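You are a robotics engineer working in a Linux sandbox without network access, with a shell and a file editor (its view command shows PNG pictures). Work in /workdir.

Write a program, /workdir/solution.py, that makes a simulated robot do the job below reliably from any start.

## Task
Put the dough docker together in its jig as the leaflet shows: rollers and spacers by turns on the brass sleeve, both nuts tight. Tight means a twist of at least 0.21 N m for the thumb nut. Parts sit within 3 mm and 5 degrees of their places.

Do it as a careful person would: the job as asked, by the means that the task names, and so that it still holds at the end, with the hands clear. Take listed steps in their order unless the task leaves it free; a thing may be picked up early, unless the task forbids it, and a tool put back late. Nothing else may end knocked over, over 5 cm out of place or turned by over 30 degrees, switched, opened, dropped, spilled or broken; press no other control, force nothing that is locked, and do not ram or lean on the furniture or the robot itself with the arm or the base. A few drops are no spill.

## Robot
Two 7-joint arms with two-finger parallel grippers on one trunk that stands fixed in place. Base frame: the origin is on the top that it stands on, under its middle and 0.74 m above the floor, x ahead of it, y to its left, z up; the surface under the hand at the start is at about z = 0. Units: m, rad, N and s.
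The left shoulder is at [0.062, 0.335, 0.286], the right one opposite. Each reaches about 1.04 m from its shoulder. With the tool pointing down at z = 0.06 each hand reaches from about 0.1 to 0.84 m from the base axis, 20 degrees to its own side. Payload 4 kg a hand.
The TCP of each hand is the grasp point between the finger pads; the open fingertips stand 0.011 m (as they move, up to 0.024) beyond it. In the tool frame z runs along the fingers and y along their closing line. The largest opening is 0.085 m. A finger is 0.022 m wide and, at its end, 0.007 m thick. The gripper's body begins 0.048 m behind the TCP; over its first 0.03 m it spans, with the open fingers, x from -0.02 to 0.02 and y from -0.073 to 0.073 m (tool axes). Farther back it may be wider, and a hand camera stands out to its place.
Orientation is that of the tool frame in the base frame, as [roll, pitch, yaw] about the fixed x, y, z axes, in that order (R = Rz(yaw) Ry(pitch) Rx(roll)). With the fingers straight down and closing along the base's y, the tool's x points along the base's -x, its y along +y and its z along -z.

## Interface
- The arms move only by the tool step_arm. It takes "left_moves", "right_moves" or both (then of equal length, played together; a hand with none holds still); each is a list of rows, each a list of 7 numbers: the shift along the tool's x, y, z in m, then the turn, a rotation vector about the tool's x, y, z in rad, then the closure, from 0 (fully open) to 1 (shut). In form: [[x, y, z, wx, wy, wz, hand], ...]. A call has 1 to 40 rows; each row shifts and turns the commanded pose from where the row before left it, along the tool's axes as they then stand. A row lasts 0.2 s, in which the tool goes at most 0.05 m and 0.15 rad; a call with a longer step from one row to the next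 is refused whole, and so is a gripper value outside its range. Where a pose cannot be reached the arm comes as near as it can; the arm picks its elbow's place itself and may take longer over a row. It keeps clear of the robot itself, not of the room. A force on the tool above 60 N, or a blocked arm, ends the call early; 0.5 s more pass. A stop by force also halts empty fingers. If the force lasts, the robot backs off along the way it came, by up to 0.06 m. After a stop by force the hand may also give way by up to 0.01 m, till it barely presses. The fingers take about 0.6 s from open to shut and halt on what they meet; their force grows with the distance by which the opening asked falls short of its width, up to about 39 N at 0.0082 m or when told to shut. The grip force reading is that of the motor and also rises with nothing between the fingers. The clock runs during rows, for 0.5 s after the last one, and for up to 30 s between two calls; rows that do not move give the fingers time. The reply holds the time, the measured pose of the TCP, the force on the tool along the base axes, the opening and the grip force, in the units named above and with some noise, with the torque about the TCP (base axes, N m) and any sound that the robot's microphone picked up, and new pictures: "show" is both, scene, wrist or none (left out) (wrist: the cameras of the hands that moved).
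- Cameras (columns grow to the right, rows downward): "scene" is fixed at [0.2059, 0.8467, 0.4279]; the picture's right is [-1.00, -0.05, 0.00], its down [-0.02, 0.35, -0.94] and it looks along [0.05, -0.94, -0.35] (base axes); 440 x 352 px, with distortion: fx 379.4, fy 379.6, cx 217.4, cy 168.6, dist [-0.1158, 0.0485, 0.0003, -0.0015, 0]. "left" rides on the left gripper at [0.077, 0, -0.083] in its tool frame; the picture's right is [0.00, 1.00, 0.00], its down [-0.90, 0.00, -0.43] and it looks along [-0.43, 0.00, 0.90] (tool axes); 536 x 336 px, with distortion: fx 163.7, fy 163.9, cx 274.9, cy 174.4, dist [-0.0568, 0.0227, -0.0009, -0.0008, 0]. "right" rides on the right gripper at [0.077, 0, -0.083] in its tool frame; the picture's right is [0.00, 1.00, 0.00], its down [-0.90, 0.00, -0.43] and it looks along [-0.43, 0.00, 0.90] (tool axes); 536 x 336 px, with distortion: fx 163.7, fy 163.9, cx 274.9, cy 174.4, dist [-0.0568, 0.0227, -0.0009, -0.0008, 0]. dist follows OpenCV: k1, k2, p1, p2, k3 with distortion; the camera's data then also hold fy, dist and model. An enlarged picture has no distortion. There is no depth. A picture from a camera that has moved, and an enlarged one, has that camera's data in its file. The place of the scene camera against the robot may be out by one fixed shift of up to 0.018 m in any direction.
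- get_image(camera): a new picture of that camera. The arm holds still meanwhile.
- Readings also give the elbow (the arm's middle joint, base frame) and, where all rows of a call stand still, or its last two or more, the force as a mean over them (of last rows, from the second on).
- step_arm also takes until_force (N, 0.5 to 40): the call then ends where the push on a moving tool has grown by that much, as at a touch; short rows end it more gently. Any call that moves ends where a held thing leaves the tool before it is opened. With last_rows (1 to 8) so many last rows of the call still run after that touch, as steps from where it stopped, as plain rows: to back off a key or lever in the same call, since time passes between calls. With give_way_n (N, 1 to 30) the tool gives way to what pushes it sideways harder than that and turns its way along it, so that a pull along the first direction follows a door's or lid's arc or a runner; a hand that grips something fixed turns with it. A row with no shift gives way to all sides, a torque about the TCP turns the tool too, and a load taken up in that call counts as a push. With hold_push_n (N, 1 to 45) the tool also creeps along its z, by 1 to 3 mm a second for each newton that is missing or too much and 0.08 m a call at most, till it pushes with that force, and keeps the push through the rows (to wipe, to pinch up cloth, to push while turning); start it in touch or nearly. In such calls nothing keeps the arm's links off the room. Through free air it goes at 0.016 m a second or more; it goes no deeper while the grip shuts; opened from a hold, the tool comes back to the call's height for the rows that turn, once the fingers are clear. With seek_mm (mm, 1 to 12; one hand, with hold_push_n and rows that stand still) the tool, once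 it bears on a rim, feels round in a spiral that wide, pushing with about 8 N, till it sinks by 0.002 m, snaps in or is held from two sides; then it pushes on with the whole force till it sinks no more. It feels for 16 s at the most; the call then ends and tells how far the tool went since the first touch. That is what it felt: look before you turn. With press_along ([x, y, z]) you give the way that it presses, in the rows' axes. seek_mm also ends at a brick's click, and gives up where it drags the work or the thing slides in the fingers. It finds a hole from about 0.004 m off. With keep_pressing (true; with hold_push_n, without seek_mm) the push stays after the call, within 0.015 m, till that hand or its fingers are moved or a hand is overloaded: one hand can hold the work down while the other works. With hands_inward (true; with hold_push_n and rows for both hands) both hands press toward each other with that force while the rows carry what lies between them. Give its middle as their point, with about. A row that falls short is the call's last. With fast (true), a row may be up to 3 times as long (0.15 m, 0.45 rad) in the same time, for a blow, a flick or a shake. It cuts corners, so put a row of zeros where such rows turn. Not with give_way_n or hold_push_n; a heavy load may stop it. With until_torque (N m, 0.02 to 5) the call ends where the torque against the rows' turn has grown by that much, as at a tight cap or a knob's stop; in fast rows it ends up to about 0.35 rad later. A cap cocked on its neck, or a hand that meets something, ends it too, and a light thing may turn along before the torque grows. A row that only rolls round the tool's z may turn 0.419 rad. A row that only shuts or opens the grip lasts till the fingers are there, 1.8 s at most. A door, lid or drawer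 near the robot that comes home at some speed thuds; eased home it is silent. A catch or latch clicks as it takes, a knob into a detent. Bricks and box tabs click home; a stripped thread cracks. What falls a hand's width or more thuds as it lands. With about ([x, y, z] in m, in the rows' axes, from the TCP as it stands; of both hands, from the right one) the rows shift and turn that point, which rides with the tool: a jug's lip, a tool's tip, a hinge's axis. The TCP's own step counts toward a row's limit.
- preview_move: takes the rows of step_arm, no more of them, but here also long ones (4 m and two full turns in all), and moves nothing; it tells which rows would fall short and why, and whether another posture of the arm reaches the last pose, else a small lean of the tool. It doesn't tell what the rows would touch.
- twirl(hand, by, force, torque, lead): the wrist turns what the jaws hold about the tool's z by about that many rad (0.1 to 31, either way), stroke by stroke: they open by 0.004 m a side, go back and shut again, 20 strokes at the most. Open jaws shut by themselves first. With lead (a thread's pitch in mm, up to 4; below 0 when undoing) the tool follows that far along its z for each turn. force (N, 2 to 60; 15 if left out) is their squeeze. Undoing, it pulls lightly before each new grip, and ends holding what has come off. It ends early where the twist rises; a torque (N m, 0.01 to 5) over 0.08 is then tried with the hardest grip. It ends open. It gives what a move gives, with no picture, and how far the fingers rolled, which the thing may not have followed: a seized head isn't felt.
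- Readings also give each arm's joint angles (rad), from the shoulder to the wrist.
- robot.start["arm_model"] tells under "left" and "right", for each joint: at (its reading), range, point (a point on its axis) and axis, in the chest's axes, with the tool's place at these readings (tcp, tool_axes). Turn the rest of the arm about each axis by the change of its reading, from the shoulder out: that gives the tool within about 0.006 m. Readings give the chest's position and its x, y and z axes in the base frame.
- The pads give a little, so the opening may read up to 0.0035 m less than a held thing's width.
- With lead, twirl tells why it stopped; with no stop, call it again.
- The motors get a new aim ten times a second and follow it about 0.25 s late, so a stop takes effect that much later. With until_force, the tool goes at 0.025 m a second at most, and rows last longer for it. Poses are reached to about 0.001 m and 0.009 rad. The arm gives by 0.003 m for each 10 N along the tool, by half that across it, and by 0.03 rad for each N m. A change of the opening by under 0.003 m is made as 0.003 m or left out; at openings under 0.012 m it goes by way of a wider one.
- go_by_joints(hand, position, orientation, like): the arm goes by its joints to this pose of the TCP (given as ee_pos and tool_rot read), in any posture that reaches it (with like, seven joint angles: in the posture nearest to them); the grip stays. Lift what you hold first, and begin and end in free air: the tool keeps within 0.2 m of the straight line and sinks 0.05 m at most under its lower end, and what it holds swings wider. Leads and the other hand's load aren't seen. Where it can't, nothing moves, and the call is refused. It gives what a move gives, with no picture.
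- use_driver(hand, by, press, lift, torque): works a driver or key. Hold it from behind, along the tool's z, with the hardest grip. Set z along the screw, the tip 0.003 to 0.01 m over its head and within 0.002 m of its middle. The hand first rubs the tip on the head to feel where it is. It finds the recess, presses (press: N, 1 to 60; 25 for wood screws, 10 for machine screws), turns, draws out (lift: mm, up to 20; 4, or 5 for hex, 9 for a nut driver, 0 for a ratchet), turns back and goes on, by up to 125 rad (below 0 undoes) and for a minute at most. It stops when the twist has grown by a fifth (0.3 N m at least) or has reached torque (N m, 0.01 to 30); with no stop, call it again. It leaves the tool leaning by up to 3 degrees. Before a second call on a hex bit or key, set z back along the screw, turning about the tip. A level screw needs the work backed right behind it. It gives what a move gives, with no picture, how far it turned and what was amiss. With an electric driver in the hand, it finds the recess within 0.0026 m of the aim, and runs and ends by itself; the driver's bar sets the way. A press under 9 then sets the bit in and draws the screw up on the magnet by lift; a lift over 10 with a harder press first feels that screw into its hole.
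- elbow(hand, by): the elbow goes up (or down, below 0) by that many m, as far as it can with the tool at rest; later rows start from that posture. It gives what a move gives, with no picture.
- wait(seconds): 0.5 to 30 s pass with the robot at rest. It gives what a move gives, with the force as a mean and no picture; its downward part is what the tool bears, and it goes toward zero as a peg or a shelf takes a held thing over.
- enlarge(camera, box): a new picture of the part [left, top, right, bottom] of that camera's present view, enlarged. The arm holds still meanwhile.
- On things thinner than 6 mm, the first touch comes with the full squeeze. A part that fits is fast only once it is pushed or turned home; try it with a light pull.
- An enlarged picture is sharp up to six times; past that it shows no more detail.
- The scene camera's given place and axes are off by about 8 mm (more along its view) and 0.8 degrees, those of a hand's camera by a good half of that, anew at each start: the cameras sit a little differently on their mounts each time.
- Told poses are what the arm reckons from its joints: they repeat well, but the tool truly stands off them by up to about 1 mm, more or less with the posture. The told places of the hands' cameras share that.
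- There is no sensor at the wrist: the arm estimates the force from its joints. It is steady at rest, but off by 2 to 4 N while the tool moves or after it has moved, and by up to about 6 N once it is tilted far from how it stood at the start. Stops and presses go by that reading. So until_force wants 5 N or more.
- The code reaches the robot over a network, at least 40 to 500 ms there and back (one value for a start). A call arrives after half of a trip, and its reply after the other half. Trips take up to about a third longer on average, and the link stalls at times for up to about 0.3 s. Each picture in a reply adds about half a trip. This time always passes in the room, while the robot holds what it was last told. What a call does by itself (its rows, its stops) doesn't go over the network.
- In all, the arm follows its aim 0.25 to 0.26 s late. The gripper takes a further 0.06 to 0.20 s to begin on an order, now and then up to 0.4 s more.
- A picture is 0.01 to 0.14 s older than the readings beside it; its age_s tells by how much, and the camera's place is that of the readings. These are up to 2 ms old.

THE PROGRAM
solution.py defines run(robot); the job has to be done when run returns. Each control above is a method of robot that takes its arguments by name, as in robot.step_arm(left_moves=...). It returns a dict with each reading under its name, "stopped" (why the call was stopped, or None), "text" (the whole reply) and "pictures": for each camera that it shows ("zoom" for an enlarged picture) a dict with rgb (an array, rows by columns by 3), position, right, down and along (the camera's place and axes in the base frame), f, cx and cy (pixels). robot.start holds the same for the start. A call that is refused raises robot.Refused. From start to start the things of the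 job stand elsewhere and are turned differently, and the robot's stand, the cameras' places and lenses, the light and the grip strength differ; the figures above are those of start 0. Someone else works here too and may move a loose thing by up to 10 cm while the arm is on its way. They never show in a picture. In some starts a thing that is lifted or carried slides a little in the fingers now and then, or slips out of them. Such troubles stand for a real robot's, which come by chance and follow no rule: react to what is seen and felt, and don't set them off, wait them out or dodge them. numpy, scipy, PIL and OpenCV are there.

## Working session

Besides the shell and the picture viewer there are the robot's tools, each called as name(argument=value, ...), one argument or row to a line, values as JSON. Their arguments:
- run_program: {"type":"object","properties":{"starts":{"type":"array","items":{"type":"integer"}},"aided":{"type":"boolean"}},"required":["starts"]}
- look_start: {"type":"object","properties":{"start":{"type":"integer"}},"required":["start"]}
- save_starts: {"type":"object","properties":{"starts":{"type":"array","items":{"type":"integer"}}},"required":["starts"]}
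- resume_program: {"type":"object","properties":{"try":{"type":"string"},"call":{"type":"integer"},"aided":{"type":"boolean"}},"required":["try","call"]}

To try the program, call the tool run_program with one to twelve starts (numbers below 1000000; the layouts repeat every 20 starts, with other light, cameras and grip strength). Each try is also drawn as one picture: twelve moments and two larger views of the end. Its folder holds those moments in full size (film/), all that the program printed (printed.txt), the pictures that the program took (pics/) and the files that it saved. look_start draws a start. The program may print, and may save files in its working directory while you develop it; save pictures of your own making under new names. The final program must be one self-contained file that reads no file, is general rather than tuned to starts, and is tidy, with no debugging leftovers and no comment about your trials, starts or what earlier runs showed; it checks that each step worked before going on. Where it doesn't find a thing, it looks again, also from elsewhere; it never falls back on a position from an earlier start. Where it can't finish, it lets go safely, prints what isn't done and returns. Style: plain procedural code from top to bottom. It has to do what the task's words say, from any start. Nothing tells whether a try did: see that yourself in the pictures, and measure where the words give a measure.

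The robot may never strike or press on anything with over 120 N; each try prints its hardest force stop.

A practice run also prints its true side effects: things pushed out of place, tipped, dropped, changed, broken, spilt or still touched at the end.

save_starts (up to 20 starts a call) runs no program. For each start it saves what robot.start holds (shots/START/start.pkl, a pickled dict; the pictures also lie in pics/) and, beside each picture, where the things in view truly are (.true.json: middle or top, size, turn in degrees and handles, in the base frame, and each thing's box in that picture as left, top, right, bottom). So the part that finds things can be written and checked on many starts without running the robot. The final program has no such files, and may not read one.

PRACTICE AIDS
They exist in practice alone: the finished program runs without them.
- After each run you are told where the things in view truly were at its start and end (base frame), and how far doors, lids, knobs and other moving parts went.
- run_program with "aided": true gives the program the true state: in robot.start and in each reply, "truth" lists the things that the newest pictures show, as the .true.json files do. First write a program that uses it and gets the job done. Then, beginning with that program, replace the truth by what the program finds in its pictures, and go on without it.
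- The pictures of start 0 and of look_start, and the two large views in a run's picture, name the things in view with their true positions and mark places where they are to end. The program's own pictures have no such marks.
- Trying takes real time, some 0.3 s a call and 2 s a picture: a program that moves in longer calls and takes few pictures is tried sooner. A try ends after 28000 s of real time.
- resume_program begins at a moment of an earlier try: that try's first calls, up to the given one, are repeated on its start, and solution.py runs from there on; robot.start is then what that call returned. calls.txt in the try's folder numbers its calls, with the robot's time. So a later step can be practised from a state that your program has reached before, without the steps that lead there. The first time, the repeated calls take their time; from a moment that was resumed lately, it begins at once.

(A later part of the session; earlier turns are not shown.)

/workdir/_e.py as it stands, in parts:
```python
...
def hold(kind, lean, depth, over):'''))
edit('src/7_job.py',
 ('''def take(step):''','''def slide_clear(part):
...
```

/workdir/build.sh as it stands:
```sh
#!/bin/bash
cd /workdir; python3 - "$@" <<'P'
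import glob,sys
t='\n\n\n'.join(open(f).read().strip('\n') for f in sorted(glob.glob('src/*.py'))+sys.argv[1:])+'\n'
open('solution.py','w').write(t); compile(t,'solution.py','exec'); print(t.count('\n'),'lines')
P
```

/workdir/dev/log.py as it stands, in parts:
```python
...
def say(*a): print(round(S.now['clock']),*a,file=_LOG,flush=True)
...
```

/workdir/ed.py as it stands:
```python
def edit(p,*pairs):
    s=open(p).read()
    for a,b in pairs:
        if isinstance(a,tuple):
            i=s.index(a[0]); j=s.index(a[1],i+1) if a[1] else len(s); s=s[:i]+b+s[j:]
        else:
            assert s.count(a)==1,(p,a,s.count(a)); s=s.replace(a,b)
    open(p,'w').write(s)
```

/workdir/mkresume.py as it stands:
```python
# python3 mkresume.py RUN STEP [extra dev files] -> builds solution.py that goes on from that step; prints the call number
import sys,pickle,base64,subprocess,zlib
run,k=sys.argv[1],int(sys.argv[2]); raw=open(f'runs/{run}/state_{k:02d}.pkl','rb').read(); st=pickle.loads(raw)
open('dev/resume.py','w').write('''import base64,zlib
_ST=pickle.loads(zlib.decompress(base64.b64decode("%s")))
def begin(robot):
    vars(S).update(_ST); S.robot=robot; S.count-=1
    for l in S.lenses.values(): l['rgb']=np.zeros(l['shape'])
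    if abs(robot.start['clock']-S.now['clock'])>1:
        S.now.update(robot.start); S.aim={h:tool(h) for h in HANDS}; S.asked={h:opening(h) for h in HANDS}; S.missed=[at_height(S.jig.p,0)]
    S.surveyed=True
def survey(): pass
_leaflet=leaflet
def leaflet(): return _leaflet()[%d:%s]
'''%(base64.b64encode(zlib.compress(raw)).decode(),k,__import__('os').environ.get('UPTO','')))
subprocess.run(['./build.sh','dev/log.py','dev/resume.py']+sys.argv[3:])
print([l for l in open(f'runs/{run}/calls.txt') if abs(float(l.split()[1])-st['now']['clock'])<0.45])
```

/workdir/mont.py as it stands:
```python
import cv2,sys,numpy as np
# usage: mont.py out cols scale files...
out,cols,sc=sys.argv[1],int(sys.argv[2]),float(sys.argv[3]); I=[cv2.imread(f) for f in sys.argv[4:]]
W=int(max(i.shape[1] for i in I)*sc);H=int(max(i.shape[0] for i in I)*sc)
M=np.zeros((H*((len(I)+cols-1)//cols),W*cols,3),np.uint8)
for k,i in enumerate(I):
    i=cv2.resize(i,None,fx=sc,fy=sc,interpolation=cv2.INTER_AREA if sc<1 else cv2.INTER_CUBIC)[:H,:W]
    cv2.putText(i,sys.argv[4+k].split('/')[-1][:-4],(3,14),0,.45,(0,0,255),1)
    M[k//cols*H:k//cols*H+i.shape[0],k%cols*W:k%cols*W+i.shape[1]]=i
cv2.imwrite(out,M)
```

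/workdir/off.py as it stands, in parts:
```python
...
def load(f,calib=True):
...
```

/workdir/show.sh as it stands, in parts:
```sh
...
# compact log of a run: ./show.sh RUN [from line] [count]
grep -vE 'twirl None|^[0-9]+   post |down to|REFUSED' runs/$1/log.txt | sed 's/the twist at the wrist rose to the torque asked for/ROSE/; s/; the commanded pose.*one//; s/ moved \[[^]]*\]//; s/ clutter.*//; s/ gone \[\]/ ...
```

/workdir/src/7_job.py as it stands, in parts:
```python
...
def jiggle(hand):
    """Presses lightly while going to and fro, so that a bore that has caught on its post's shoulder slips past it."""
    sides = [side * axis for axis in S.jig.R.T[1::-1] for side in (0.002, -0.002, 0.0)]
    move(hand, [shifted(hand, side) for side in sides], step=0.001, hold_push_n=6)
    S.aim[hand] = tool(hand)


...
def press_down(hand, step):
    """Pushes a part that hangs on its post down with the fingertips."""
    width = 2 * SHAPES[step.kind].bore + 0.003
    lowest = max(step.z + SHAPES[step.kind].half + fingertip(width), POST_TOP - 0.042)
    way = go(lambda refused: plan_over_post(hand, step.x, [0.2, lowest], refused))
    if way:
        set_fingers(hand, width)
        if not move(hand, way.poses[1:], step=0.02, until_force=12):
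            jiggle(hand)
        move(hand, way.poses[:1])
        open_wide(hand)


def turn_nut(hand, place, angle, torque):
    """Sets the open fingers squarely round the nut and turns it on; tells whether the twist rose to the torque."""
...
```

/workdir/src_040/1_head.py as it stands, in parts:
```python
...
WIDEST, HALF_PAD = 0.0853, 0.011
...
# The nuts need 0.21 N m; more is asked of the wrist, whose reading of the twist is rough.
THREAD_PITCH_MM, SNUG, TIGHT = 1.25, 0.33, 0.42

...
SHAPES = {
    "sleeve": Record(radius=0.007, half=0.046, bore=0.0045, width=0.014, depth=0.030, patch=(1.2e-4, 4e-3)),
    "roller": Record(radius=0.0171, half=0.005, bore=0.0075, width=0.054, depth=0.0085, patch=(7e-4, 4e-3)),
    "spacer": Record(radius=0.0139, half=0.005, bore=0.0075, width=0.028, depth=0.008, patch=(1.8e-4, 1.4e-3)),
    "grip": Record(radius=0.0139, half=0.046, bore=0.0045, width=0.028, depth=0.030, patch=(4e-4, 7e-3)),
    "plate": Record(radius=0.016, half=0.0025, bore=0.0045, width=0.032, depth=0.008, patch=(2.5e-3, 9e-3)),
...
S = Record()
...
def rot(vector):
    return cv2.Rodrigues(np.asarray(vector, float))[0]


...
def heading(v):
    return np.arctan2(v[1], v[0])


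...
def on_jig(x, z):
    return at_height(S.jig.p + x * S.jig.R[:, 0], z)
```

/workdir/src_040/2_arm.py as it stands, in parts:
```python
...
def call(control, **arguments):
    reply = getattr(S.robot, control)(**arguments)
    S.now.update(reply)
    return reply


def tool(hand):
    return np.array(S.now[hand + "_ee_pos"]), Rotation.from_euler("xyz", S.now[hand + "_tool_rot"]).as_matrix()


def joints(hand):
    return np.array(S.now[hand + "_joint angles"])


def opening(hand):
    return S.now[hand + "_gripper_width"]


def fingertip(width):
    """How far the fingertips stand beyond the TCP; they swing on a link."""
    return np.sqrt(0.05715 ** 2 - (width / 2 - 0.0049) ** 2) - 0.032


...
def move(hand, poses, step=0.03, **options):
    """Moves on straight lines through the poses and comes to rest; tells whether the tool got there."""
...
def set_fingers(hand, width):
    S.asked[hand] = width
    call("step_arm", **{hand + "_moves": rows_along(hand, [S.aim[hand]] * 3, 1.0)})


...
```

```bash
cd /workdir && awk '$2>930 && $2<1240' runs/041_start207/calls.txt | tr '\n' ';'; echo; grep -h "grasp True" runs/0[234]*/log.txt | awk '$(NF-1)>0.026 && $(NF-1)<0.031{print int($NF)}' | sort -n | uniq -c | awk '{printf "%s:%s ",$2,$1}'; ls dev; python3 - <<'P'
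import pickle
s=pickle.load(open('/workdir/runs/041_start207/state_12.pkl','rb')); print(s['now'].keys()); print(s['now']['text'][:1500])
P
```

```text
507 931.2 s step_arm;508 933.5 s step_arm;509 935.6 s step_arm;510 937.3 s step_arm;511 937.8 s preview_move;512 939.9 s step_arm;513 940.2 s enlarge;514 941.0 s preview_move;515 942.4 s step_arm;516 944.0 s step_arm;517 946.4 s step_arm;518 997.7 s twirl;519 999.1 s step_arm;520 1059.5 s twirl;521 1060.8 s step_arm;522 1122.1 s twirl;523 1123.5 s step_arm;524 1141.2 s twirl;525 1142.8 s step_arm;526 1158.8 s twirl;527 1160.2 s step_arm;528 1182.8 s twirl;529 1184.2 s step_arm;530 1200.0 s twirl;531 1201.5 s step_arm;532 1203.1 s step_arm;533 1205.2 s step_arm;534 1209.8 s go_by_joints;535 1210.2 s preview_move;536 1212.4 s step_arm;537 1212.8 s enlarge;538 1213.5 s preview_move;539 1216.4 s step_arm;540 1217.9 s step_arm;541 1220.8 s step_arm;542 1235.8 s twirl;543 1237.1 s step_arm;
20:7 21:6 22:12 23:23 24:13 25:26 26:10 27:12 28:19 29:20 30:18 31:19 32:12 33:14 34:11 35:11 36:11 37:15 38:18 39:4 40:5 41:17 42:24 43:27 44:18 collect.py
drop.py
exp.py
log.py
middrop.py
neardrop.py
nuts.py
press.py
resume.py
rim.py
risetest.py
short.py
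dict_keys(['stopped', 'text', 'clock', 'left_ee_pos', 'left_tool_rot', 'left_wrist_force', 'left_moment', 'left_gripper_width', 'left_grip_force', 'left_joint angles', 'left_elbow', 'right_ee_pos', 'right_tool_rot', 'right_wrist_force', 'right_moment', 'right_gripper_width', 'right_grip_force', 'right_joint angles', 'right_elbow', 'chest position', 'chest axes', 'left_mean force', 'right_mean force', "right joints allow a turn about the tool's z of", '0.95 times; it has an f, cx and cy of its own', '3.49 times; it has an f, cx and cy of its own', '2.42 times; it has an f, cx and cy of its own', "left joints allow a turn about the tool's z of", '2.43 times; it has an f, cx and cy of its own', '2.45 times; it has an f, cx and cy of its own', '2.56 times; it has an f, cx and cy of its own', '2.44 times; it has an f, cx and cy of its own', '2.18 times; it has an f, cx and cy of its own', '2.69 times; it has an f, cx and cy of its own', '2.47 times; it has an f, cx and cy of its own', '1.65 times; it has an f, cx and cy of its own', '2.20 times; it has an f, cx and cy of its own', '1.86 times; it has an f, cx and cy of its own', '2.65 times; it has an f, cx and cy of its own', '4.05 times; it has an f, cx and cy of its own', '4.25 times; it has an f, cx and cy of its own', '4.02 times; it has an f, cx and cy of its own', '5.89 times; it has an f, cx and cy of its own', '4.10 times; it has an f, cx and cy of its own', '2.30 times; it has an f, cx and cy of its own', '4.16 times; it has an f, cx and cy of its own', '3.95 times; it has an f, cx and cy of its own', '4.34 times; it has an f, cx and cy of its own', '5.87 times; it has an f, cx and cy of its own', '4.77 times; it has an f, cx and cy of its own', '2.66 times; it has an f, cx and cy of its own', '4.84 times; it has an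 f, cx and cy of its own', '4.63 times; it has an f, cx and cy of its own', '5.85 times; it has an f, cx and cy of its own', '2.64 times; it has an f, cx and cy of its own', '4.71 times; it has an f, cx and cy of its own', '4.56 times; it has an f, cx and cy of its own', '3.96 times; it has an f, cx and cy of its own', '4.44 times; it has an f, cx and cy of its own', '3.30 times; it has an f, cx and cy of its own', '5.90 times; it has an f, cx and cy of its own', '5.68 times; it has an f, cx and cy of its own', '5.37 times; it has an f, cx and cy of its own', '4.32 times; it has an f, cx and cy of its own', '4.21 times; it has an f, cx and cy of its own', '3.99 times; it has an f, cx and cy of its own', '3.74 times; it has an f, cx and cy of its own', '3.27 times; it has an f, cx and cy of its own', '5.79 times; it has an f, cx and cy of its own', '5.59 times; it has an f, cx and cy of its own', '2.31 times; it has an f, cx and cy of its own', '4.04 times; it has an f, cx and cy of its own', '4.15 times; it has an f, cx and cy of its own', '3.97 times; it has an f, cx and cy of its own', 'stopped in row 3 (left hand)', '3.70 times; it has an f, cx and cy of its own', '2.36 times; it has an f, cx and cy of its own', '4.39 times; it has an f, cx and cy of its own', '4.26 times; it has an f, cx and cy of its own', '2.28 times; it has an f, cx and cy of its own', '2.54 times; it has an f, cx and cy of its own', '4.38 times; it has an f, cx and cy of its own', '4.72 times; it has an f, cx and cy of its own', '4.99 times; it has an f, cx and cy of its own', '2.70 times; it has an f, cx and cy of its own', '3.72 times; it has an f, cx and cy of its own', '2.83 times; it has an f, cx and cy of its own', '2.24 times; it has an f, cx and cy of its own', '1.88 times; it has an f, cx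 and cy of its own', '2.07 times; it has an f, cx and cy of its own', 'stopped in row 4 (left hand)', '1.83 times; it has an f, cx and cy of its own', '2.03 times; it has an f, cx and cy of its own', '1.58 times; it has an f, cx and cy of its own', '5.76 times; it has an f, cx and cy of its own', '2.02 times; it has an f, cx and cy of its own'])
2.02 times; it has an f, cx and cy of its own
```

```bash
cd /workdir && cat > dev/twist.py <<'P'
def nut_angle():
    r=call('get_image',camera='right')
    t=[t for t in r.get('truth',[]) if 'nut' in str(t.get('name',t)) and [v for k,v in t.items() if k in('middle','top')][0][2]>0.1]
    return [ {k:v for k,v in x.items() if 'turn' in k} for x in t]
def roll(hand,a,**k):
    n=int(np.ceil(abs(a)/0.14)); c=float(np.clip(1-S.asked[hand]/WIDEST,0,1))
    call('step_arm',**{hand+'_moves':[[0,0,0,0,0,a/n,c]]*n},**k); S.aim[hand]=(S.aim[hand][0],S.aim[hand][1]@rot(a*Z))
def mz(hand):
    r=call('wait',seconds=1.0); return r[hand+'_moment'][2]
def sweep(hand,step,n,tag,pics=4):
    out=[]
    for k in range(n):
        roll(hand,step); m=mz(hand); out.append(f"{m:.3f}/{opening(hand)*1e3:.1f}/{np.degrees(heading(tool(hand)[1][:,1])):.0f}")
        if k%pics==pics-1: out.append(str(nut_angle()))
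    say(tag,' '.join(out))
def do_step(step):
    hand='right'; S.busy=hand; S.jig=S.calibrated[hand]; S.missed=[]; S.asked[hand]=0.045
    say('j7',joints(hand)[6],S.arms[hand].roll,nut_angle())
    set_fingers(hand,0.045); roll(hand,-joints(hand)[6]*S.arms[hand].roll-0.6)
    sweep(hand,0.05,4,'air+',9); sweep(hand,-0.05,4,'air-',9)
    set_fingers(hand,0.0); say('shut',opening(hand),S.now[hand+'_grip_force'],mz(hand))
    sweep(hand,0.05,24,'tighten',8)
    set_fingers(hand,0.045); set_fingers(hand,0.0)
    sweep(hand,-0.05,20,'undo')
    sweep(hand,0.05,32,'again')
    set_fingers(hand,0.045); say(nut_angle())
P
UPTO=13 python3 mkresume.py 041_start207 12 dev/twist.py; cat shots/0/pics/*right*.true.json | head -c 600
```

```text
1822 lines
['485 896.6 s step_arm\n', '486 897.0 s enlarge\n']
{"time_s": 0.0, "things": [{"name": "brass sleeve", "centre": [0.407, -0.313, 0.054], "size": [0.014, 0.014, 0.092], "yaw": -96.0, "tilt": 0, "foot_top_z": [0.008, 0.1], "box": [254, 142, 264, 160]}, {"name": "wooden grip", "centre": [0.487, -0.227, 0.046], "size": [0.028, 0.027, 0.092], "yaw": 138.0, "tilt": 0, "foot_top_z": [0.0, 0.092], "box": [287, 167, 301, 193]}, {"name": "pin roller", "centre": [0.129, 0.238, 0.005], "size": [0.056, 0.056, 0.01], "yaw": -47.0, "tilt": 0, "foot_top_z": [0.0, 0.01], "box": [541, -57, 625, 11]}, {"name": "pin roller", "centre": [0.172, 0.091, 0.005], "size
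```

resume_program(
  try="041_start207",
  call=531,
  aided=true,
)

```text
start 207: the program crashed; ended at 1202 s after 1 calls; force stops 0; side effects: none; picture: runs/042_start207/film.png
truly, at the start (base frame, m): brass sleeve middle [0.451, -0.296, 0.054], turned -88.0 degrees; wooden grip middle [0.557, -0.12, 0.046], turned -119.0 degrees; pin roller middle [0.282, 0.149, 0.005], turned 34.0 degrees; pin roller middle [0.25, -0.004, 0.005], turned -42.0 degrees; pin roller middle [0.378, 0.22, 0.005], turned -36.0 degrees; pin roller middle [0.466, 0.016, 0.005], turned -104.0 degrees; pin roller middle [0.406, 0.127, 0.005], turned -100.0 degrees; green spacer middle [0.263, -0.14, 0.005], turned 70.0 degrees; green spacer middle [0.206, -0.092, 0.005], turned 164.0 degrees; side plate middle [0.372, -0.344, 0.021], turned -88.0 degrees; thumb nut middle [0.321, -0.319, 0.015], turned -22.0 degrees; thumb nut middle [0.299, -0.42, 0.015], turned 125.0 degrees; almond ring middle [0.495, -0.542, 0.011], turned -90.0 degrees; blue parts board middle [0.372, -0.344, 0.015], turned -88.0 degrees; ring cake leaflet middle [0.673, -0.62, 0.133], turned -90.0 degrees; almond ring middle [0.302, -0.575, 0.011], turned -90.0 degrees
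truly, at the end (base frame, m): brass sleeve middle [0.361, -0.054, 0.063], turned -72.0 degrees; wooden grip middle [0.36, -0.164, 0.063], turned -135.0 degrees; pin roller middle [0.361, -0.054, 0.081], turned -76.0 degrees; pin roller middle [0.361, -0.055, 0.022], turned 1.0 degrees; pin roller middle [0.361, -0.054, 0.101], turned 30.0 degrees; pin roller middle [0.36, -0.054, 0.042], turned -101.0 degrees; pin roller middle [0.36, -0.054, 0.062], turned -121.0 degrees; green spacer middle [0.36, -0.054, 0.071], turned -49.0 degrees; green spacer middle [0.361, -0.054, 0.032], turned 104.0 degrees; green spacer middle [0.36, -0.054, 0.052], turned -169.0 degrees; green spacer middle [0.361, -0.054, 0.091], turned 40.0 degrees; side plate middle [0.36, -0.11, 0.111], turned -91.0 degrees; thumb nut middle [0.361, -0.055, 0.121], turned -7.0 degrees; thumb nut middle [0.299, -0.42, 0.015], turned 125.0 degrees; docker frame middle [0.36, -0.11, 0.069], turned -91.0 degrees; blue parts board middle [0.372, -0.344, 0.015], turned -88.0 degrees
Traceback (most recent call last):
  File "solution.py", line 1777, in run
    try: _run(robot)
         ~~~~^^^^^^^
  File "solution.py", line 1683, in run
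    do_step(steps[0])
    ~~~~~~~^^^^^^^^^^
  File "solution.py", line 1814, in do_step
    say('j7',joints(hand)[6],S.arms[hand].roll,nut_angle())
                                               ~~~~~~~~~^^
  File "solution.py", line 1799, in nut_angle
    t=[t for t in r.get('truth',[]) if 'nut' in str(t.get('name',t)) and [v for k,v in t.items() if k in('middle','top')][0][2]>0.1]
                                                                         ~~~~~~~~~~~~~~~~~~~~~~~~~~~~~~~~~~~~~~~~~~~~~~~~^^^
IndexError: list index out of range
```

```bash
cd /workdir && python3 - <<'P'
from ed import edit
edit('dev/twist.py',(("    t=[t for t in r.get","def roll"),"""    return [t['yaw'] for t in r.get('truth',[]) if 'nut' in t['name'] and t['centre'][2]>0.1]
"""))
P
head -8 dev/twist.py; UPTO=13 python3 mkresume.py 041_start207 12 dev/twist.py
```

```text
def nut_angle():
    r=call('get_image',camera='right')
    return [t['yaw'] for t in r.get('truth',[]) if 'nut' in t['name'] and t['centre'][2]>0.1]
def roll(hand,a,**k):
    n=int(np.ceil(abs(a)/0.14)); c=float(np.clip(1-S.asked[hand]/WIDEST,0,1))
    call('step_arm',**{hand+'_moves':[[0,0,0,0,0,a/n,c]]*n},**k); S.aim[hand]=(S.aim[hand][0],S.aim[hand][1]@rot(a*Z))
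def mz(hand):
    r=call('wait',seconds=1.0); return r[hand+'_moment'][2]
1821 lines
['485 896.6 s step_arm\n', '486 897.0 s enlarge\n']
```

resume_program(
  try="041_start207",
  call=531,
  aided=true,
)

```text
start 207: the program ran to its end; ended at 1493 s after 194 calls; force stops 0; side effects: none; picture: runs/043_start207/film.png
truly, at the start (base frame, m): brass sleeve middle [0.451, -0.296, 0.054], turned -88.0 degrees; wooden grip middle [0.557, -0.12, 0.046], turned -119.0 degrees; pin roller middle [0.282, 0.149, 0.005], turned 34.0 degrees; pin roller middle [0.25, -0.004, 0.005], turned -42.0 degrees; pin roller middle [0.378, 0.22, 0.005], turned -36.0 degrees; pin roller middle [0.466, 0.016, 0.005], turned -104.0 degrees; pin roller middle [0.406, 0.127, 0.005], turned -100.0 degrees; green spacer middle [0.263, -0.14, 0.005], turned 70.0 degrees; green spacer middle [0.206, -0.092, 0.005], turned 164.0 degrees; side plate middle [0.372, -0.344, 0.021], turned -88.0 degrees; thumb nut middle [0.321, -0.319, 0.015], turned -22.0 degrees; thumb nut middle [0.299, -0.42, 0.015], turned 125.0 degrees; almond ring middle [0.495, -0.542, 0.011], turned -90.0 degrees; blue parts board middle [0.372, -0.344, 0.015], turned -88.0 degrees; ring cake leaflet middle [0.673, -0.62, 0.133], turned -90.0 degrees; almond ring middle [0.302, -0.575, 0.011], turned -90.0 degrees
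truly, at the end (base frame, m): wooden grip middle [0.359, -0.165, 0.063], turned -135.0 degrees; pin roller middle [0.361, -0.055, 0.081], turned -76.0 degrees; pin roller middle [0.361, -0.055, 0.022], turned 1.0 degrees; pin roller middle [0.361, -0.055, 0.101], turned 30.0 degrees; pin roller middle [0.36, -0.054, 0.042], turned -102.0 degrees; pin roller middle [0.36, -0.055, 0.062], turned -121.0 degrees; green spacer middle [0.36, -0.055, 0.071], turned -49.0 degrees; green spacer middle [0.361, -0.054, 0.032], turned 103.0 degrees; green spacer middle [0.36, -0.054, 0.052], turned -169.0 degrees; green spacer middle [0.361, -0.054, 0.091], turned 40.0 degrees; side plate middle [0.36, -0.11, 0.111], turned -91.0 degrees; thumb nut middle [0.361, -0.055, 0.121], turned -8.0 degrees; thumb nut middle [0.299, -0.42, 0.015], turned 125.0 degrees; docker frame middle [0.36, -0.11, 0.069], turned -91.0 degrees; docker leaflet middle [0.663, 0.145, 0.133], turned -91.0 degrees; blue parts board middle [0.372, -0.344, 0.015], turned -88.0 degrees
```

```bash
cd /workdir && cat runs/043_start207/log.txt
```

```text
1202    ! get_image None ['taken'] [359.9, -54.4, 142.6] 
1202 j7 -2.719 -1.0 [-7.0]
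1222 air+ -0.050/45.6/-55 -0.160/45.6/-58 -0.070/45.6/-61 -0.010/45.6/-64
1234 air- 0.000/45.6/-61 -0.200/45.6/-58 -0.070/45.6/-56 -0.070/45.6/-53
1238 shut 0.03 20.8 -0.13
1263    ! get_image None ['taken'] [360.4, -54.7, 142.6] 
1289    ! get_image None ['taken'] [359.8, -54.4, 142.2] 
1314    ! get_image None ['taken'] [360.0, -54.3, 142.4] 
1314 tighten -0.060/30.0/-55 -0.020/29.6/-58 -0.270/29.6/-61 -0.150/29.3/-64 -0.150/28.9/-67 -0.240/28.3/-70 -0.200/27.9/-73 0.050/27.6/-75 [-7.0] 0.400/27.9/-78 0.210/28.3/-80 0.010/29.3/-84 0.100/29.3/-86 -0.010/29.6/-89 -0.050/29.6/-92 -0.150/30.0/-95 0.080/30.0/-98 [-8.0] -0.040/30.0/-101 0.000/30.0/-104 -0.020/29.6/-107 -0.030/29.3/-110 -0.100/29.3/-112 -0.120/28.9/-115 -0.230/27.9/-118 0.070/27.6/-121 [-8.0]
1331    ! get_image None ['taken'] [359.2, -55.0, 142.6] 
1344    ! get_image None ['taken'] [359.3, -54.9, 142.6] 
1357    ! get_image None ['taken'] [359.3, -54.9, 142.6] 
1370    ! get_image None ['taken'] [359.3, -54.9, 142.7] 
1383    ! get_image None ['taken'] [359.3, -54.9, 142.7] 
1383 undo -0.180/27.9/-119 -0.250/27.9/-116 -0.310/27.9/-113 -0.130/27.9/-110 [1.0] -0.150/27.9/-107 -0.050/27.9/-104 -0.160/27.9/-101 -0.070/27.9/-98 [13.0] -0.070/27.9/-96 -0.110/27.9/-93 -0.200/27.9/-90 -0.120/27.9/-87 [24.0] -0.100/27.9/-84 -0.140/27.9/-81 0.000/27.9/-78 -0.110/27.9/-75 [36.0] -0.070/27.9/-73 -0.160/27.9/-70 -0.170/27.9/-67 -0.020/27.9/-64 [47.0]
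1396    ! get_image None ['taken'] [359.3, -54.9, 142.7] 
1409    ! get_image None ['taken'] [359.3, -54.9, 142.6] 
1422    ! get_image None ['taken'] [359.4, -54.9, 142.6] 
1435    ! get_image None ['taken'] [360.0, -54.7, 142.5] 
1448    ! get_image None ['taken'] [360.0, -54.5, 142.5] 
1461    ! get_image None ['taken'] [360.0, -54.5, 142.4] 
1474    ! get_image None ['taken'] [360.1, -53.9, 142.6] 
1487    ! get_image None ['taken'] [360.5, -54.7, 142.6] 
1487 again -0.140/27.9/-67 -0.220/27.9/-70 -0.170/27.9/-72 -0.200/27.9/-75 [36.0] 0.060/27.9/-78 -0.210/27.9/-81 -0.120/27.9/-84 -0.020/27.9/-87 [25.0] -0.080/27.9/-89 -0.060/27.9/-93 -0.080/27.9/-95 -0.070/27.6/-98 [14.0] 0.150/27.6/-101 0.100/27.6/-104 0.010/27.6/-107 -0.090/27.6/-109 [3.0] 0.090/27.6/-112 -0.010/27.9/-115 0.030/27.9/-118 0.210/27.9/-121 [-7.0] 0.260/28.3/-123 0.200/28.9/-126 0.150/29.3/-129 0.040/29.6/-132 [-7.0] 0.060/29.6/-135 0.010/30.0/-138 -0.050/30.0/-141 0.130/30.0/-144 [-8.0] 0.150/30.0/-147 0.000/29.6/-150 -0.100/29.6/-153 -0.100/29.3/-155 [-8.0]
1490    ! get_image None ['taken'] [360.5, -54.7, 142.6] 
1490 [-8.0]
1493 END cpu 1
```

```bash
cd /workdir; cat > dev/twist2.py <<'P'
def do_step(step):
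    hand='right'; S.busy=hand; S.jig=S.calibrated[hand]; S.missed=[]; S.asked[hand]=0.045
    home = step.z + SHAPES["nut"].half - SHAPES["nut"].depth + fingertip(SHAPES["nut"].width)
    set_fingers(hand,0.045)
    for t in (0.29,0.26,0.23):
        say('seated',t,[turn_nut(hand,on_jig(step.x,home),1.6,t) for _ in range(5)],nut_angle())
    for t in (0.26,0.23,0.26,0.23):
        set_fingers(hand,0.045); roll(hand,-joints(hand)[6]*S.arms[hand].roll+2.0); set_fingers(hand,0.0); roll(hand,-4.0); set_fingers(hand,0.045)
        say('loose',t,turn_nut(hand,on_jig(step.x,home),6.0,t),S.now['fingers rolled'],nut_angle())
        say(' then .42',turn_nut(hand,on_jig(step.x,home),1.6,0.42),nut_angle())
P
UPTO=13 python3 mkresume.py 041_start207 12 dev/twist.py dev/twist2.py
```

```text
1833 lines
['485 896.6 s step_arm\n', '486 897.0 s enlarge\n']
```

resume_program(
  try="041_start207",
  call=531,
  aided=true,
)

```text
start 207: the program ran to its end; ended at 1663 s after 79 calls; force stops 0; side effects: none; picture: runs/044_start207/film.png
truly, at the start (base frame, m): brass sleeve middle [0.451, -0.296, 0.054], turned -88.0 degrees; wooden grip middle [0.557, -0.12, 0.046], turned -119.0 degrees; pin roller middle [0.282, 0.149, 0.005], turned 34.0 degrees; pin roller middle [0.25, -0.004, 0.005], turned -42.0 degrees; pin roller middle [0.378, 0.22, 0.005], turned -36.0 degrees; pin roller middle [0.466, 0.016, 0.005], turned -104.0 degrees; pin roller middle [0.406, 0.127, 0.005], turned -100.0 degrees; green spacer middle [0.263, -0.14, 0.005], turned 70.0 degrees; green spacer middle [0.206, -0.092, 0.005], turned 164.0 degrees; side plate middle [0.372, -0.344, 0.021], turned -88.0 degrees; thumb nut middle [0.321, -0.319, 0.015], turned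 -22.0 degrees; thumb nut middle [0.299, -0.42, 0.015], turned 125.0 degrees; almond ring middle [0.495, -0.542, 0.011], turned -90.0 degrees; blue parts board middle [0.372, -0.344, 0.015], turned -88.0 degrees; ring cake leaflet middle [0.673, -0.62, 0.133], turned -90.0 degrees; almond ring middle [0.302, -0.575, 0.011], turned -90.0 degrees
truly, at the end (base frame, m): wooden grip middle [0.36, -0.164, 0.063], turned -135.0 degrees; pin roller middle [0.36, -0.054, 0.081], turned -76.0 degrees; pin roller middle [0.36, -0.055, 0.022], turned 2.0 degrees; pin roller middle [0.36, -0.054, 0.101], turned 30.0 degrees; pin roller middle [0.36, -0.054, 0.042], turned -101.0 degrees; pin roller middle [0.36, -0.054, 0.062], turned -120.0 degrees; green spacer middle [0.36, -0.055, 0.071], turned -48.0 degrees; green spacer middle [0.36, -0.054, 0.032], turned 104.0 degrees; green spacer middle [0.36, -0.054, 0.052], turned -168.0 degrees; green spacer middle [0.36, -0.054, 0.091], turned 41.0 degrees; side plate middle [0.36, -0.109, 0.111], turned -90.0 degrees; thumb nut middle [0.36, -0.055, 0.121], turned -6.0 degrees; thumb nut middle [0.299, -0.42, 0.015], turned 125.0 degrees; docker frame middle [0.36, -0.11, 0.069], turned -90.0 degrees; docker leaflet middle [0.663, 0.145, 0.133], turned -91.0 degrees; blue parts board middle [0.372, -0.344, 0.015], turned -88.0 degrees
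```

```bash
cd /workdir && grep -v get_image runs/044_start207/log.txt | sed 's/the twist at the wrist rose to the torque asked for/ROSE/' | cut -c1-120
```

```text
1240    ! twirl ROSE [] [360.4, -54.7, 143.1] 1.344
1265    ! twirl None [] [359.9, -54.9, 143.4] 1.606
1302    ! twirl ROSE [] [360.5, -54.5, 142.4] 1.344
1315    ! twirl ROSE [] [360.3, -54.5, 143.1] 0.017
1328    ! twirl ROSE [] [359.9, -54.3, 142.8] 0.017
1328 seated 0.29 [True, False, True, True, True] [-8.0]
1345    ! twirl ROSE [] [360.4, -54.4, 142.9] 0.681
1365    ! twirl ROSE [] [360.2, -54.5, 142.9] 0.209
1378    ! twirl ROSE [] [360.2, -54.7, 142.8] 0.017
1391    ! twirl ROSE [] [359.8, -55.1, 142.7] 0.017
1414    ! twirl ROSE [] [360.4, -54.7, 143.2] 1.012
1414 seated 0.26 [True, True, True, True, True] [-9.0]
1431    ! twirl ROSE [] [360.4, -54.9, 143.1] 0.681
1444    ! twirl ROSE [] [359.9, -54.9, 142.9] 0.017
1457    ! twirl ROSE [] [359.3, -55.1, 143.1] 0.017
1470    ! twirl ROSE [] [359.7, -55.1, 142.9] 0.0
1483    ! twirl ROSE [] [360.2, -54.1, 142.9] 0.017
1483 seated 0.23 [True, True, True, True, True] [-9.0]
1512    ! twirl ROSE [] [359.9, -54.9, 143.0] 0.367
1512 loose 0.26 True 0.367 [-9.0]
1523    ! twirl None [] [359.1, -55.0, 142.8] 1.606
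1523  then .42 False [-9.0]
1558    ! twirl ROSE [] [361.0, -55.1, 141.4] 3.264
1558 loose 0.23 True 3.264 [-2.0]
1569    ! twirl None [] [360.6, -54.3, 142.9] 1.606
1569  then .42 False [-7.0]
1603    ! twirl ROSE [] [359.8, -55.0, 141.6] 3.7
1603 loose 0.26 True 3.7 [-6.0]
1614    ! twirl None [] [360.2, -55.5, 143.0] 1.606
1614  then .42 False [-7.0]
1649    ! twirl ROSE [] [360.6, -55.1, 141.9] 3.7
1649 loose 0.23 True 3.7 [-3.0]
1660    ! twirl None [] [359.8, -54.9, 142.8] 1.606
1660  then .42 False [-6.0]
1663 END cpu 1
```

```bash
cd /workdir && python3 - <<'P'
from ed import edit
edit('src/1_head.py',("1.25, 0.33, 0.42","1.25, 0.26, 0.42"))
edit('src/7_job.py',
("""        if not move(hand, way.poses[1:], step=0.02, until_force=12):
            jiggle(hand)
""","""        move(hand, way.poses[1:], step=0.02, until_force=12)
        jiggle(hand)
"""),
("(0.002, -0.002, 0.0)]","(0.0025, -0.0025, 0.0)]"),("step=0.001, hold_push_n=6)","step=0.001, hold_push_n=10)"))
P
./build.sh; cat off.py; diff <(sed -n '/^def hand_hull/,/^def gap/p' src_033/5_plan.py) <(sed -n '/^def hand_hull/,/^def gap/p' src/5_plan.py); grep -A8 "STEP 9" runs/033_start124/log.txt | cut -c1-140; awk '/STEP 12/{f=1} f' runs/041_start217/log.txt | grep -v "twirl None" | cut -c1-150 | awk '!/move short/||c++<6' | head -60; grep -c "move short" runs/041_start217/log.txt
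```

```text
1692 lines
import glob,pickle,sys,os,time
import numpy as np, cv2
G={}
def load_src():
    t='\n\n'.join(open(f).read() for f in sorted(glob.glob('/workdir/src/*.py')))
    exec(compile(t,'src','exec'),globals())
load_src()
KINDS={'brass sleeve':'sleeve','wooden grip':'grip','pin roller':'roller','green spacer':'spacer','side plate':'plate','thumb nut':'nut'}
def surveys(): return sorted(glob.glob('/workdir/runs/01[45]_start*/survey.pkl'),key=lambda f:f.split('start')[1])
def load(f,calib=True):
    d=pickle.load(open(f,'rb')); vars(S).clear()
    S.mount=d['mount']; S.mount_error={h:(e.copy() if calib else e*0) for h,e in d['err'].items()}
    S.jig=thing('jig',*d['jig']); S.parts=[]; S.room=np.zeros((0,4)); S.stack_top=FRAME_TOP; S.held={}; S.arms={h:Record(**a) for h,a in d['arms'].items()}; S.placed=[]; S.wood={}; S.cleared=[]
    views=[]; truth=[]
    for v in d['views']:
        r=Record(**v); r.tone=np.log(r.rgb.astype(np.float32)+25); r.tensors={}; views.append(r)
        for t in v['truth']:
            if not any(o['name']==t['name'] and o['centre']==t['centre'] for o in truth): truth.append(t)
    return views,truth
def save_grid(name,ims,cols,scale=1.0):
    ims=[cv2.resize(i,None,fx=scale,fy=scale,interpolation=cv2.INTER_AREA) if scale!=1 else i for i in ims]
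    h=max(i.shape[0] for i in ims); w=max(i.shape[1] for i in ims)
    out=np.zeros((h*((len(ims)+cols-1)//cols),w*cols,3),np.uint8)
    for k,i in enumerate(ims): out[k//cols*h:k//cols*h+i.shape[0],k%cols*w:k%cols*w+i.shape[1]]=i
    cv2.imwrite(name,out[:,:,::-1])
def V(v):
    r=Record(**v); r.tone=np.log(r.rgb.astype(np.float32)+25); r.tensors={}; return r
def load_dump(run):
    d=pickle.load(open(f'/workdir/runs/{run}/dump.pkl','rb')); vars(S).clear()
    S.mount=d['mount']; S.mount_error={h:e.copy() for h,e in d['err'].items()}
    S.calibrated={h:thing('jig',*j) for h,j in d['jigs'].items()}; S.jig=list(S.calibrated.values())[0]
    S.parts=[]; S.room=d['room']; S.stack_top=FRAME_TOP; S.held={}; S.arms={h:Record(**a) for h,a in d['arms'].items()}; S.wood={}; S.bare=[]; S.busy=None; S.wanted=set(SHAPES)
    return d
def draw(v,things,im=None,col=(255,0,0)):
    im=v.rgb.copy() if im is None else im
    for t in things:
        pts=outline(v,t)[0] if not isinstance(t,np.ndarray) else t
        for u in project(v,pts):
            if abs(u).max()<2000: cv2.circle(im,tuple(np.round(u*16).astype(int).tolist()),12,col,-1,cv2.LINE_AA,4)
    return im
mm=lambda v: np.round(np.asarray(v)*1e3,1).tolist()
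def load_state(run,k):
    st=pickle.load(open(f'/workdir/runs/{run}/state_{k:02d}.pkl','rb')); vars(S).clear(); vars(S).update(st)
def showway(w):
    if w is None: print('  None'); return
    print('  ',w.hand,'cost',round(w.cost,2),'top',mm(w.top[0]),'lean',round(np.degrees(np.arccos(min(1,-w.top[1][2,2])))),'yaw',round(np.degrees(heading(w.top[1][:,0]))),'q',np.round(w.angles[0],2).tolist())
import json
from PIL import Image
def pic_view(path,hand='left'):
    j=json.load(open(path.replace('.png','.json'))); rgb=np.array(Image.open(path).convert('RGB'))
    return V(dict(hand=hand,p=np.array(j['position']),R=camera_axes(j),f=j['f'],c=np.array([j['cx'],j['cy']])-0.5,rgb=rgb,holding=False))
8,9c8,10
<     body += [[0, 0, -0.072, 0.024], [0, 0, -0.11, 0.042], [0, 0, -0.15, 0.045], [0, 0, -0.18, 0.065],
<              [0, 0, -0.24, 0.05], [0, 0, -WRIST_TO_TCP, 0.055], [0.082, 0, -0.092, 0.028], [0.055, 0, -0.115, 0.028]]
---
>     body += [[0, 0, -0.072, 0.024], [0.024, 0, -0.094, 0.02], [-0.024, 0, -0.094, 0.02], [0, 0, -0.11, 0.042],
>              [0, 0, -0.15, 0.045], [0, 0, -0.18, 0.065], [0, 0, -0.24, 0.05], [0, 0, -WRIST_TO_TCP, 0.055],
>              [0.082, 0, -0.092, 0.028], [0.055, 0, -0.115, 0.028]]
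537 STEP 9 roller at 536.9
563 examine right roller True [-62.3, -75.8, 5.0] moved [0.6, 0.3, -1.4] tilt 0 0.87 clutter 93
573   grasp True lean 6 cost 3.02 w 0.0549 41.2
573   high route [-0.2, -0.2, 0.9, -0.7, -1.2, 0.3, 0.3]
585   in hand [0.6, -0.2, -0.0] [0.0, 0.1, -0.1] stay/slid 0.79 0.79 w 0.0549
585   post [-0.3, -0.4] [0.9]
589     down to 96.9 off [-0.1, 0.1] skew [0.1, 0.2, -1.1]
594   on post roller -2.0 0.73
594 STEP 10 grip at 593.6
672 STEP 12 nut at 672.3
679   plan nut [136.3, -226.5, 15.9] None refused 1
712   SLID nut [136.3, -226.5, 15.9] to [136.4, -226.0, 329.2]
712   TAKE FAILED nut
725   noted new [('nut', [200.2, -468.2, 16.3], 0.6), ('nut', [128.8, -227.8, 16.3], 0.79)] gone []
747 examine left nut True [172.7, -301.8, 17.0] moved [1.3, -0.7, 2.2] tilt 0 0.83 clutter 529
756   grasp True lean 10 cost 0.87 w 0.0296 34.7
761   in hand [-0.0, 0.2, 0.0] [-0.0, -0.1, 0.0] stay/slid 0.62 0.61 w 0.0296
761   post [1.0, -0.5] [0.83]
765     down to 121.7 off [0.1, -0.3] skew [1.2, -1.4, 0.1]
770   on post nut 7.0 0.7
959    ! twirl the twist at the wrist rose to the torque asked for [] [260.9, 45.7, 142.4] 1.902
971    ! twirl the twist at the wrist rose to the torque asked for [] [260.5, 44.7, 142.4] 0.035
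984    ! twirl the twist at the wrist rose to the torque asked for [] [260.4, 45.2, 142.9] 0.017
986   screwed True
995   on post nut -0.5 0.63
995 STEP 13 nut at 995.3
1010 examine left nut True [132.2, -227.3, 11.6] moved [3.4, 0.5, -4.7] tilt 30 0.79 clutter 360
1020   grasp True lean 10 cost 2.81 w 0.0278 34.6
1020   high route [-0.7, -0.0, -0.1, 0.3, -0.9, -0.4, -0.0]
1022    ! move short [127.4, -227.4, 108.7] [127.9, -227.6, 330.0] [1.44, 0.8, 0.17, 1.34, -0.33, 1.07, 1.92]
1023    ! move short [127.4, -227.4, 108.3] [127.4, -227.4, 108.7] [1.44, 0.8, 0.17, 1.34, -0.34, 1.07, 1.92]
1024    ! move short [127.4, -227.4, 108.4] [127.4, -227.4, 330.0] [1.44, 0.8, 0.17, 1.34, -0.34, 1.07, 1.92]
1024    ! move short [127.4, -227.4, 108.4] [127.4, -227.4, 108.4] [1.44, 0.8, 0.17, 1.34, -0.34, 1.07, 1.92]
1025    ! move short [127.4, -227.4, 108.4] [127.4, -227.4, 330.0] [1.44, 0.8, 0.17, 1.34, -0.34, 1.07, 1.92]
1026    ! move short [127.4, -227.4, 108.4] [127.4, -227.4, 108.4] [1.44, 0.8, 0.17, 1.34, -0.34, 1.07, 1.92]
1027   high route [-0.8, 0.0, -0.7, 0.5, -0.9, -1.5, -0.7]
1033   high route [-0.2, 0.1, -0.2, 0.1, 1.3, -0.2, -3.8]
1039   high route [-0.3, 0.4, -0.2, -0.7, 1.0, 0.5, -4.0]
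1045   high route [-1.9, -0.1, -0.7, 0.7, 0.1, -0.2, 0.5]
1051   high route [-0.5, 0.0, 0.3, 0.4, 0.2, 0.2, -4.7]
1064   SET DOWN
1064   TAKE FAILED nut
1152    ! REFUSED go_by_joints right it found no way there; nothing moved [110.4, -123.4, 330.0] [1.3, -0.2, -0.0, 2.0, 0.0, 1.4, 1.8] from [-1.0, 0.5
1152    ! REFUSED go_by_joints right it found no way there; nothing moved [416.8, -271.2, 380.0] [0.2, 0.1, 0.0, 1.5, -0.0, 1.5, 0.3] from [-1.0, 0.5,
1152    ! REFUSED go_by_joints right it found no way there; nothing moved [455.4, -506.6, 385.6] [-0.4, 0.3, 0.0, 1.3, -0.0, 1.6, -0.5] from [-1.0, 0.
1170    ! REFUSED go_by_joints right it found no way there; nothing moved [110.4, -123.4, 330.0] [1.3, -0.2, -0.0, 2.0, 0.0, 1.4, 1.0] from [-1.0, 0.5
1170    ! REFUSED go_by_joints right it found no way there; nothing moved [416.8, -271.2, 380.0] [0.2, 0.1, 0.0, 1.5, -0.0, 1.5, -0.1] from [-1.0, 0.5
1170    ! REFUSED go_by_joints right it found no way there; nothing moved [455.4, -506.6, 385.6] [-0.4, 0.3, 0.0, 1.3, -0.0, 1.6, -0.7] from [-1.0, 0.
1176    ! REFUSED go_by_joints right it found no way there; nothing moved [160.0, 190.0, 330.0] [1.4, 0.5, -0.0, 1.1, 0.0, 1.5, 1.8] from [-1.0, 0.5, 
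1176    ! REFUSED go_by_joints right it found no way there; nothing moved [566.0, -233.1, 380.0] [0.2, 0.5, 0.0, 1.0, -0.0, 1.6, 0.3] from [-1.0, 0.5,
1176    ! REFUSED go_by_joints right it found no way there; nothing moved [526.2, -530.8, 380.0] [-0.4, 0.5, 0.0, 1.0, -0.0, 1.6, -0.5] from [-1.0, 0.
1189    ! REFUSED go_by_joints right it found no way there; nothing moved [110.0, 103.4, 330.0] [1.5, 0.3, -0.0, 1.4, -0.0, 1.4, -1.5] from [-1.0, 0.5
1189    ! REFUSED go_by_joints right it found no way there; nothing moved [518.6, -224.5, 380.0] [0.2, 0.4, 0.0, 1.2, -0.0, 1.5, -1.3] from [-1.0, 0.5
1189    ! REFUSED go_by_joints right it found no way there; nothing moved [509.6, -514.0, 380.0] [-0.4, 0.4, 0.0, 1.1, -0.0, 1.6, -1.3] from [-1.0, 0.
1195    ! REFUSED go_by_joints right it found no way there; nothing moved [160.0, 190.0, 330.0] [1.4, 0.5, -0.0, 1.1, -0.0, 1.5, -0.6] from [-1.0, 0.5
1195    ! REFUSED go_by_joints right it found no way there; nothing moved [566.0, -233.2, 380.0] [0.2, 0.5, 0.0, 1.0, -0.0, 1.6, -0.9] from [-1.0, 0.5
1195    ! REFUSED go_by_joints right it found no way there; nothing moved [526.1, -530.8, 380.0] [-0.4, 0.5, 0.0, 1.0, -0.0, 1.6, -1.1] from [-1.0, 0.
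1201    ! REFUSED go_by_joints right it found no way there; nothing moved [110.0, 103.4, 330.0] [1.5, 0.3, -0.0, 1.4, -0.0, 1.4, -2.2] from [-1.0, 0.5
1201    ! REFUSED go_by_joints right it found no way there; nothing moved [518.6, -224.5, 380.0] [0.2, 0.4, 0.0, 1.2, -0.0, 1.5, -1.7] from [-1.0, 0.5
1201    ! REFUSED go_by_joints right it found no way there; nothing moved [509.6, -514.0, 380.0] [-0.4, 0.4, 0.0, 1.1, -0.0, 1.6, -1.5] from [-1.0, 0.
1226    ! REFUSED go_by_joints right it found no way there; nothing moved [310.0, 190.3, 330.0] [1.1, 0.7, -0.0, 0.8, 0.0, 1.7, 2.0] from [-1.0, 0.5, 
1226    ! REFUSED go_by_joints right it found no way there; nothing moved [598.8, -297.3, 380.0] [0.1, 0.6, 0.0, 0.9, -0.0, 1.7, 0.4] from [-1.0, 0.5,
1226    ! REFUSED go_by_joints right it found no way there; nothing moved [523.5, -565.9, 380.0] [-0.5, 0.5, 0.0, 1.0, -0.0, 1.7, -0.4] from [-1.0, 0.
1238    ! REFUSED go_by_joints right it found no way there; nothing moved [332.1, 209.2, 330.0] [1.1, 0.8, -0.0, 0.6, 0.0, 1.7, 2.0] from [-1.0, 0.5, 
1238    ! REFUSED go_by_joints right it found no way there; nothing moved [614.4, -301.5, 380.0] [0.1, 0.6, 0.0, 0.8, -0.0, 1.7, 0.4] from [-1.0, 0.5,
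1238    ! REFUSED go_by_joints right it found no way there; nothing moved [529.6, -571.7, 380.0] [-0.5, 0.5, 0.0, 0.9, -0.0, 1.7, -0.4] from [-1.0, 0.
1250    ! REFUSED go_by_joints right it found no way there; nothing moved [460.6, -459.6, 330.0] [0.3, 0.4, 0.9, 1.5, -0.3, 1.4, -2.6] from [-1.0, 0.5
1250    ! REFUSED go_by_joints right it found no way there; nothing moved [429.0, -607.7, 380.0] [-0.3, 0.4, 0.4, 1.3, -0.1, 1.5, -1.9] from [-1.0, 0.
1250    ! REFUSED go_by_joints right it found no way there; nothing moved [388.5, -681.9, 380.0] [-0.7, 0.4, 0.2, 1.1, -0.1, 1.6, -1.6] from [-1.0, 0.
693
```

```bash
cd /workdir && awk '/STEP 13/{f=1} f' runs/041_start217/log.txt | grep -vE "twirl None|REFUSED|move short" | cut -c1-150 | tail -n +12 | head -40; awk '/STEP 13/{f=1} f' runs/041_start217/log.txt | grep "move short" | awk '{k=$5$6; if(k!=p) print; p=k}' | cut -c1-130 | head -12; awk '/STEP 13/{f=1} f' runs/041_start217/log.txt | grep "move short" | tail -2 | cut -c1-130; python3 mont.py m.png 3 0.66 runs/041_start217/film/0[789]*.png runs/041_start217/film/1[01]*.png runs/041_start217/o_1010*
```

```text
1299   noted new [('nut', [131.3, -229.5, 15.6], 0.6)] gone []
1314   plan nut [132.3, -228.6, 13.0] left refused 1
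1320   plan nut [132.3, -228.6, 13.0] left refused 2
1326   plan nut [132.3, -228.6, 13.0] left refused 3
1332   plan nut [132.3, -228.6, 13.0] right refused 4
1339   plan nut [132.3, -228.6, 13.0] None refused 5
1374   SLID nut [132.3, -228.6, 13.0] to [127.3, -227.7, 109.3]
1374   TAKE FAILED nut
1629   noted new [('nut', [133.0, -408.3, 20.5], 0.6)] gone []
1695   noted new [('nut', [131.2, -227.4, 11.6], 0.65)] gone []
1755 examine left nut True [132.6, -228.0, 11.7] moved [0.4, -0.2, -0.8] tilt 31 0.82 clutter 325
1765   grasp True lean 13 cost 2.98 w 0.0296 35.1
1771   in hand [-0.1, 0.1, 0.0] [-0.0, -0.2, 0.0] stay/slid 0.75 0.75 w 0.0296
1778   SET DOWN
1778   TAKE FAILED nut
1798   noted new [('nut', [448.9, -199.8, 12.5], 0.91)] gone []
1805 examine left nut True [449.8, -199.7, 9.0] moved [0.5, 0.3, -2.6] tilt 0 0.82 clutter 3
1815   grasp True lean 0 cost 0.08 w 0.0296 35.0
1819   in hand [0.5, 0.2, 0.0] [0.0, -0.2, 0.0] stay/slid 0.67 0.67 w 0.0296
1819   post [-0.3, 0.4] [0.88]
1823     down to 122.1 off [-0.4, -0.0] skew [0.6, -1.2, -0.2]
1827   on post nut 7.3 0.74
2028    ! twirl the twist at the wrist rose to the torque asked for [] [259.5, -64.3, 143.0] 2.426
2041    ! twirl the twist at the wrist rose to the torque asked for [] [259.7, -64.5, 142.7] 0.035
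2054    ! twirl the twist at the wrist rose to the torque asked for [] [259.5, -64.7, 142.5] 0.017
2056   screwed True
2058   on post nut -0.8 0.68
2060 END cpu 116
1022    ! move short [127.4, -227.4, 108.7] [127.9, -227.6, 330.0] [1.44, 0.8, 0.17, 1.34, -0.33, 1.07, 1.92]
1030    ! move short [127.5, -227.4, 108.4] [127.4, -227.4, 108.4] [1.44, 0.8, 0.17, 1.34, -0.34, 1.07, 1.92]
1031    ! move short [127.4, -227.4, 108.4] [127.5, -227.4, 330.0] [1.44, 0.8, 0.17, 1.34, -0.34, 1.07, 1.92]
1036    ! move short [127.5, -227.4, 108.4] [127.4, -227.4, 330.0] [1.44, 0.8, 0.17, 1.34, -0.34, 1.07, 1.92]
1036    ! move short [127.4, -227.4, 108.4] [127.5, -227.4, 108.4] [1.44, 0.8, 0.17, 1.34, -0.34, 1.07, 1.92]
1065    ! move short [127.2, -227.8, 108.8] [127.4, -227.9, 330.0] [1.43, 0.79, 0.14, 1.34, -0.31, 1.06, 1.91]
1066    ! move short [127.3, -227.6, 108.3] [127.2, -227.8, 108.8] [1.43, 0.8, 0.14, 1.34, -0.31, 1.06, 1.91]
1067    ! move short [127.3, -227.7, 108.3] [127.3, -227.6, 330.0] [1.43, 0.8, 0.14, 1.34, -0.31, 1.06, 1.91]
1340    ! move short [127.2, -227.7, 109.3] [127.3, -227.7, 330.0] [1.43, 0.79, 0.14, 1.34, -0.31, 1.06, 1.9]
1341    ! move short [127.3, -227.7, 109.3] [127.2, -227.7, 109.3] [1.43, 0.79, 0.14, 1.34, -0.31, 1.06, 1.9]
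1342    ! move short [127.2, -227.7, 109.3] [127.3, -227.7, 109.3] [1.43, 0.79, 0.14, 1.34, -0.31, 1.06, 1.9]
1343    ! move short [127.3, -227.7, 109.3] [127.2, -227.7, 330.0] [1.43, 0.79, 0.14, 1.34, -0.31, 1.06, 1.9]
1679    ! move short [127.7, -227.9, 162.4] [127.7, -227.8, 162.4] [0.84, 1.36, -1.78, 1.24, 1.3, 1.73, 0.92]
1680    ! move short [127.7, -227.8, 162.4] [127.7, -227.9, 330.0] [0.84, 1.36, -1.78, 1.24, 1.3, 1.73, 0.92][ WARN:0@0.039] global loadsave.cpp:275 findDecoder imread_('runs/041_start217/o_1010*'): can't open/read file: check file path/integrity
Traceback (most recent call last):
  File "/workdir/mont.py", line 4, in <module>
    W=int(max(i.shape[1] for i in I)*sc);H=int(max(i.shape[0] for i in I)*sc)
          ~~~^^^^^^^^^^^^^^^^^^^^^^^
  File "/workdir/mont.py", line 4, in <genexpr>
    W=int(max(i.shape[1] for i in I)*sc);H=int(max(i.shape[0] for i in I)*sc)
              ^^^^^^^
AttributeError: 'NoneType' object has no attribute 'shape'
```

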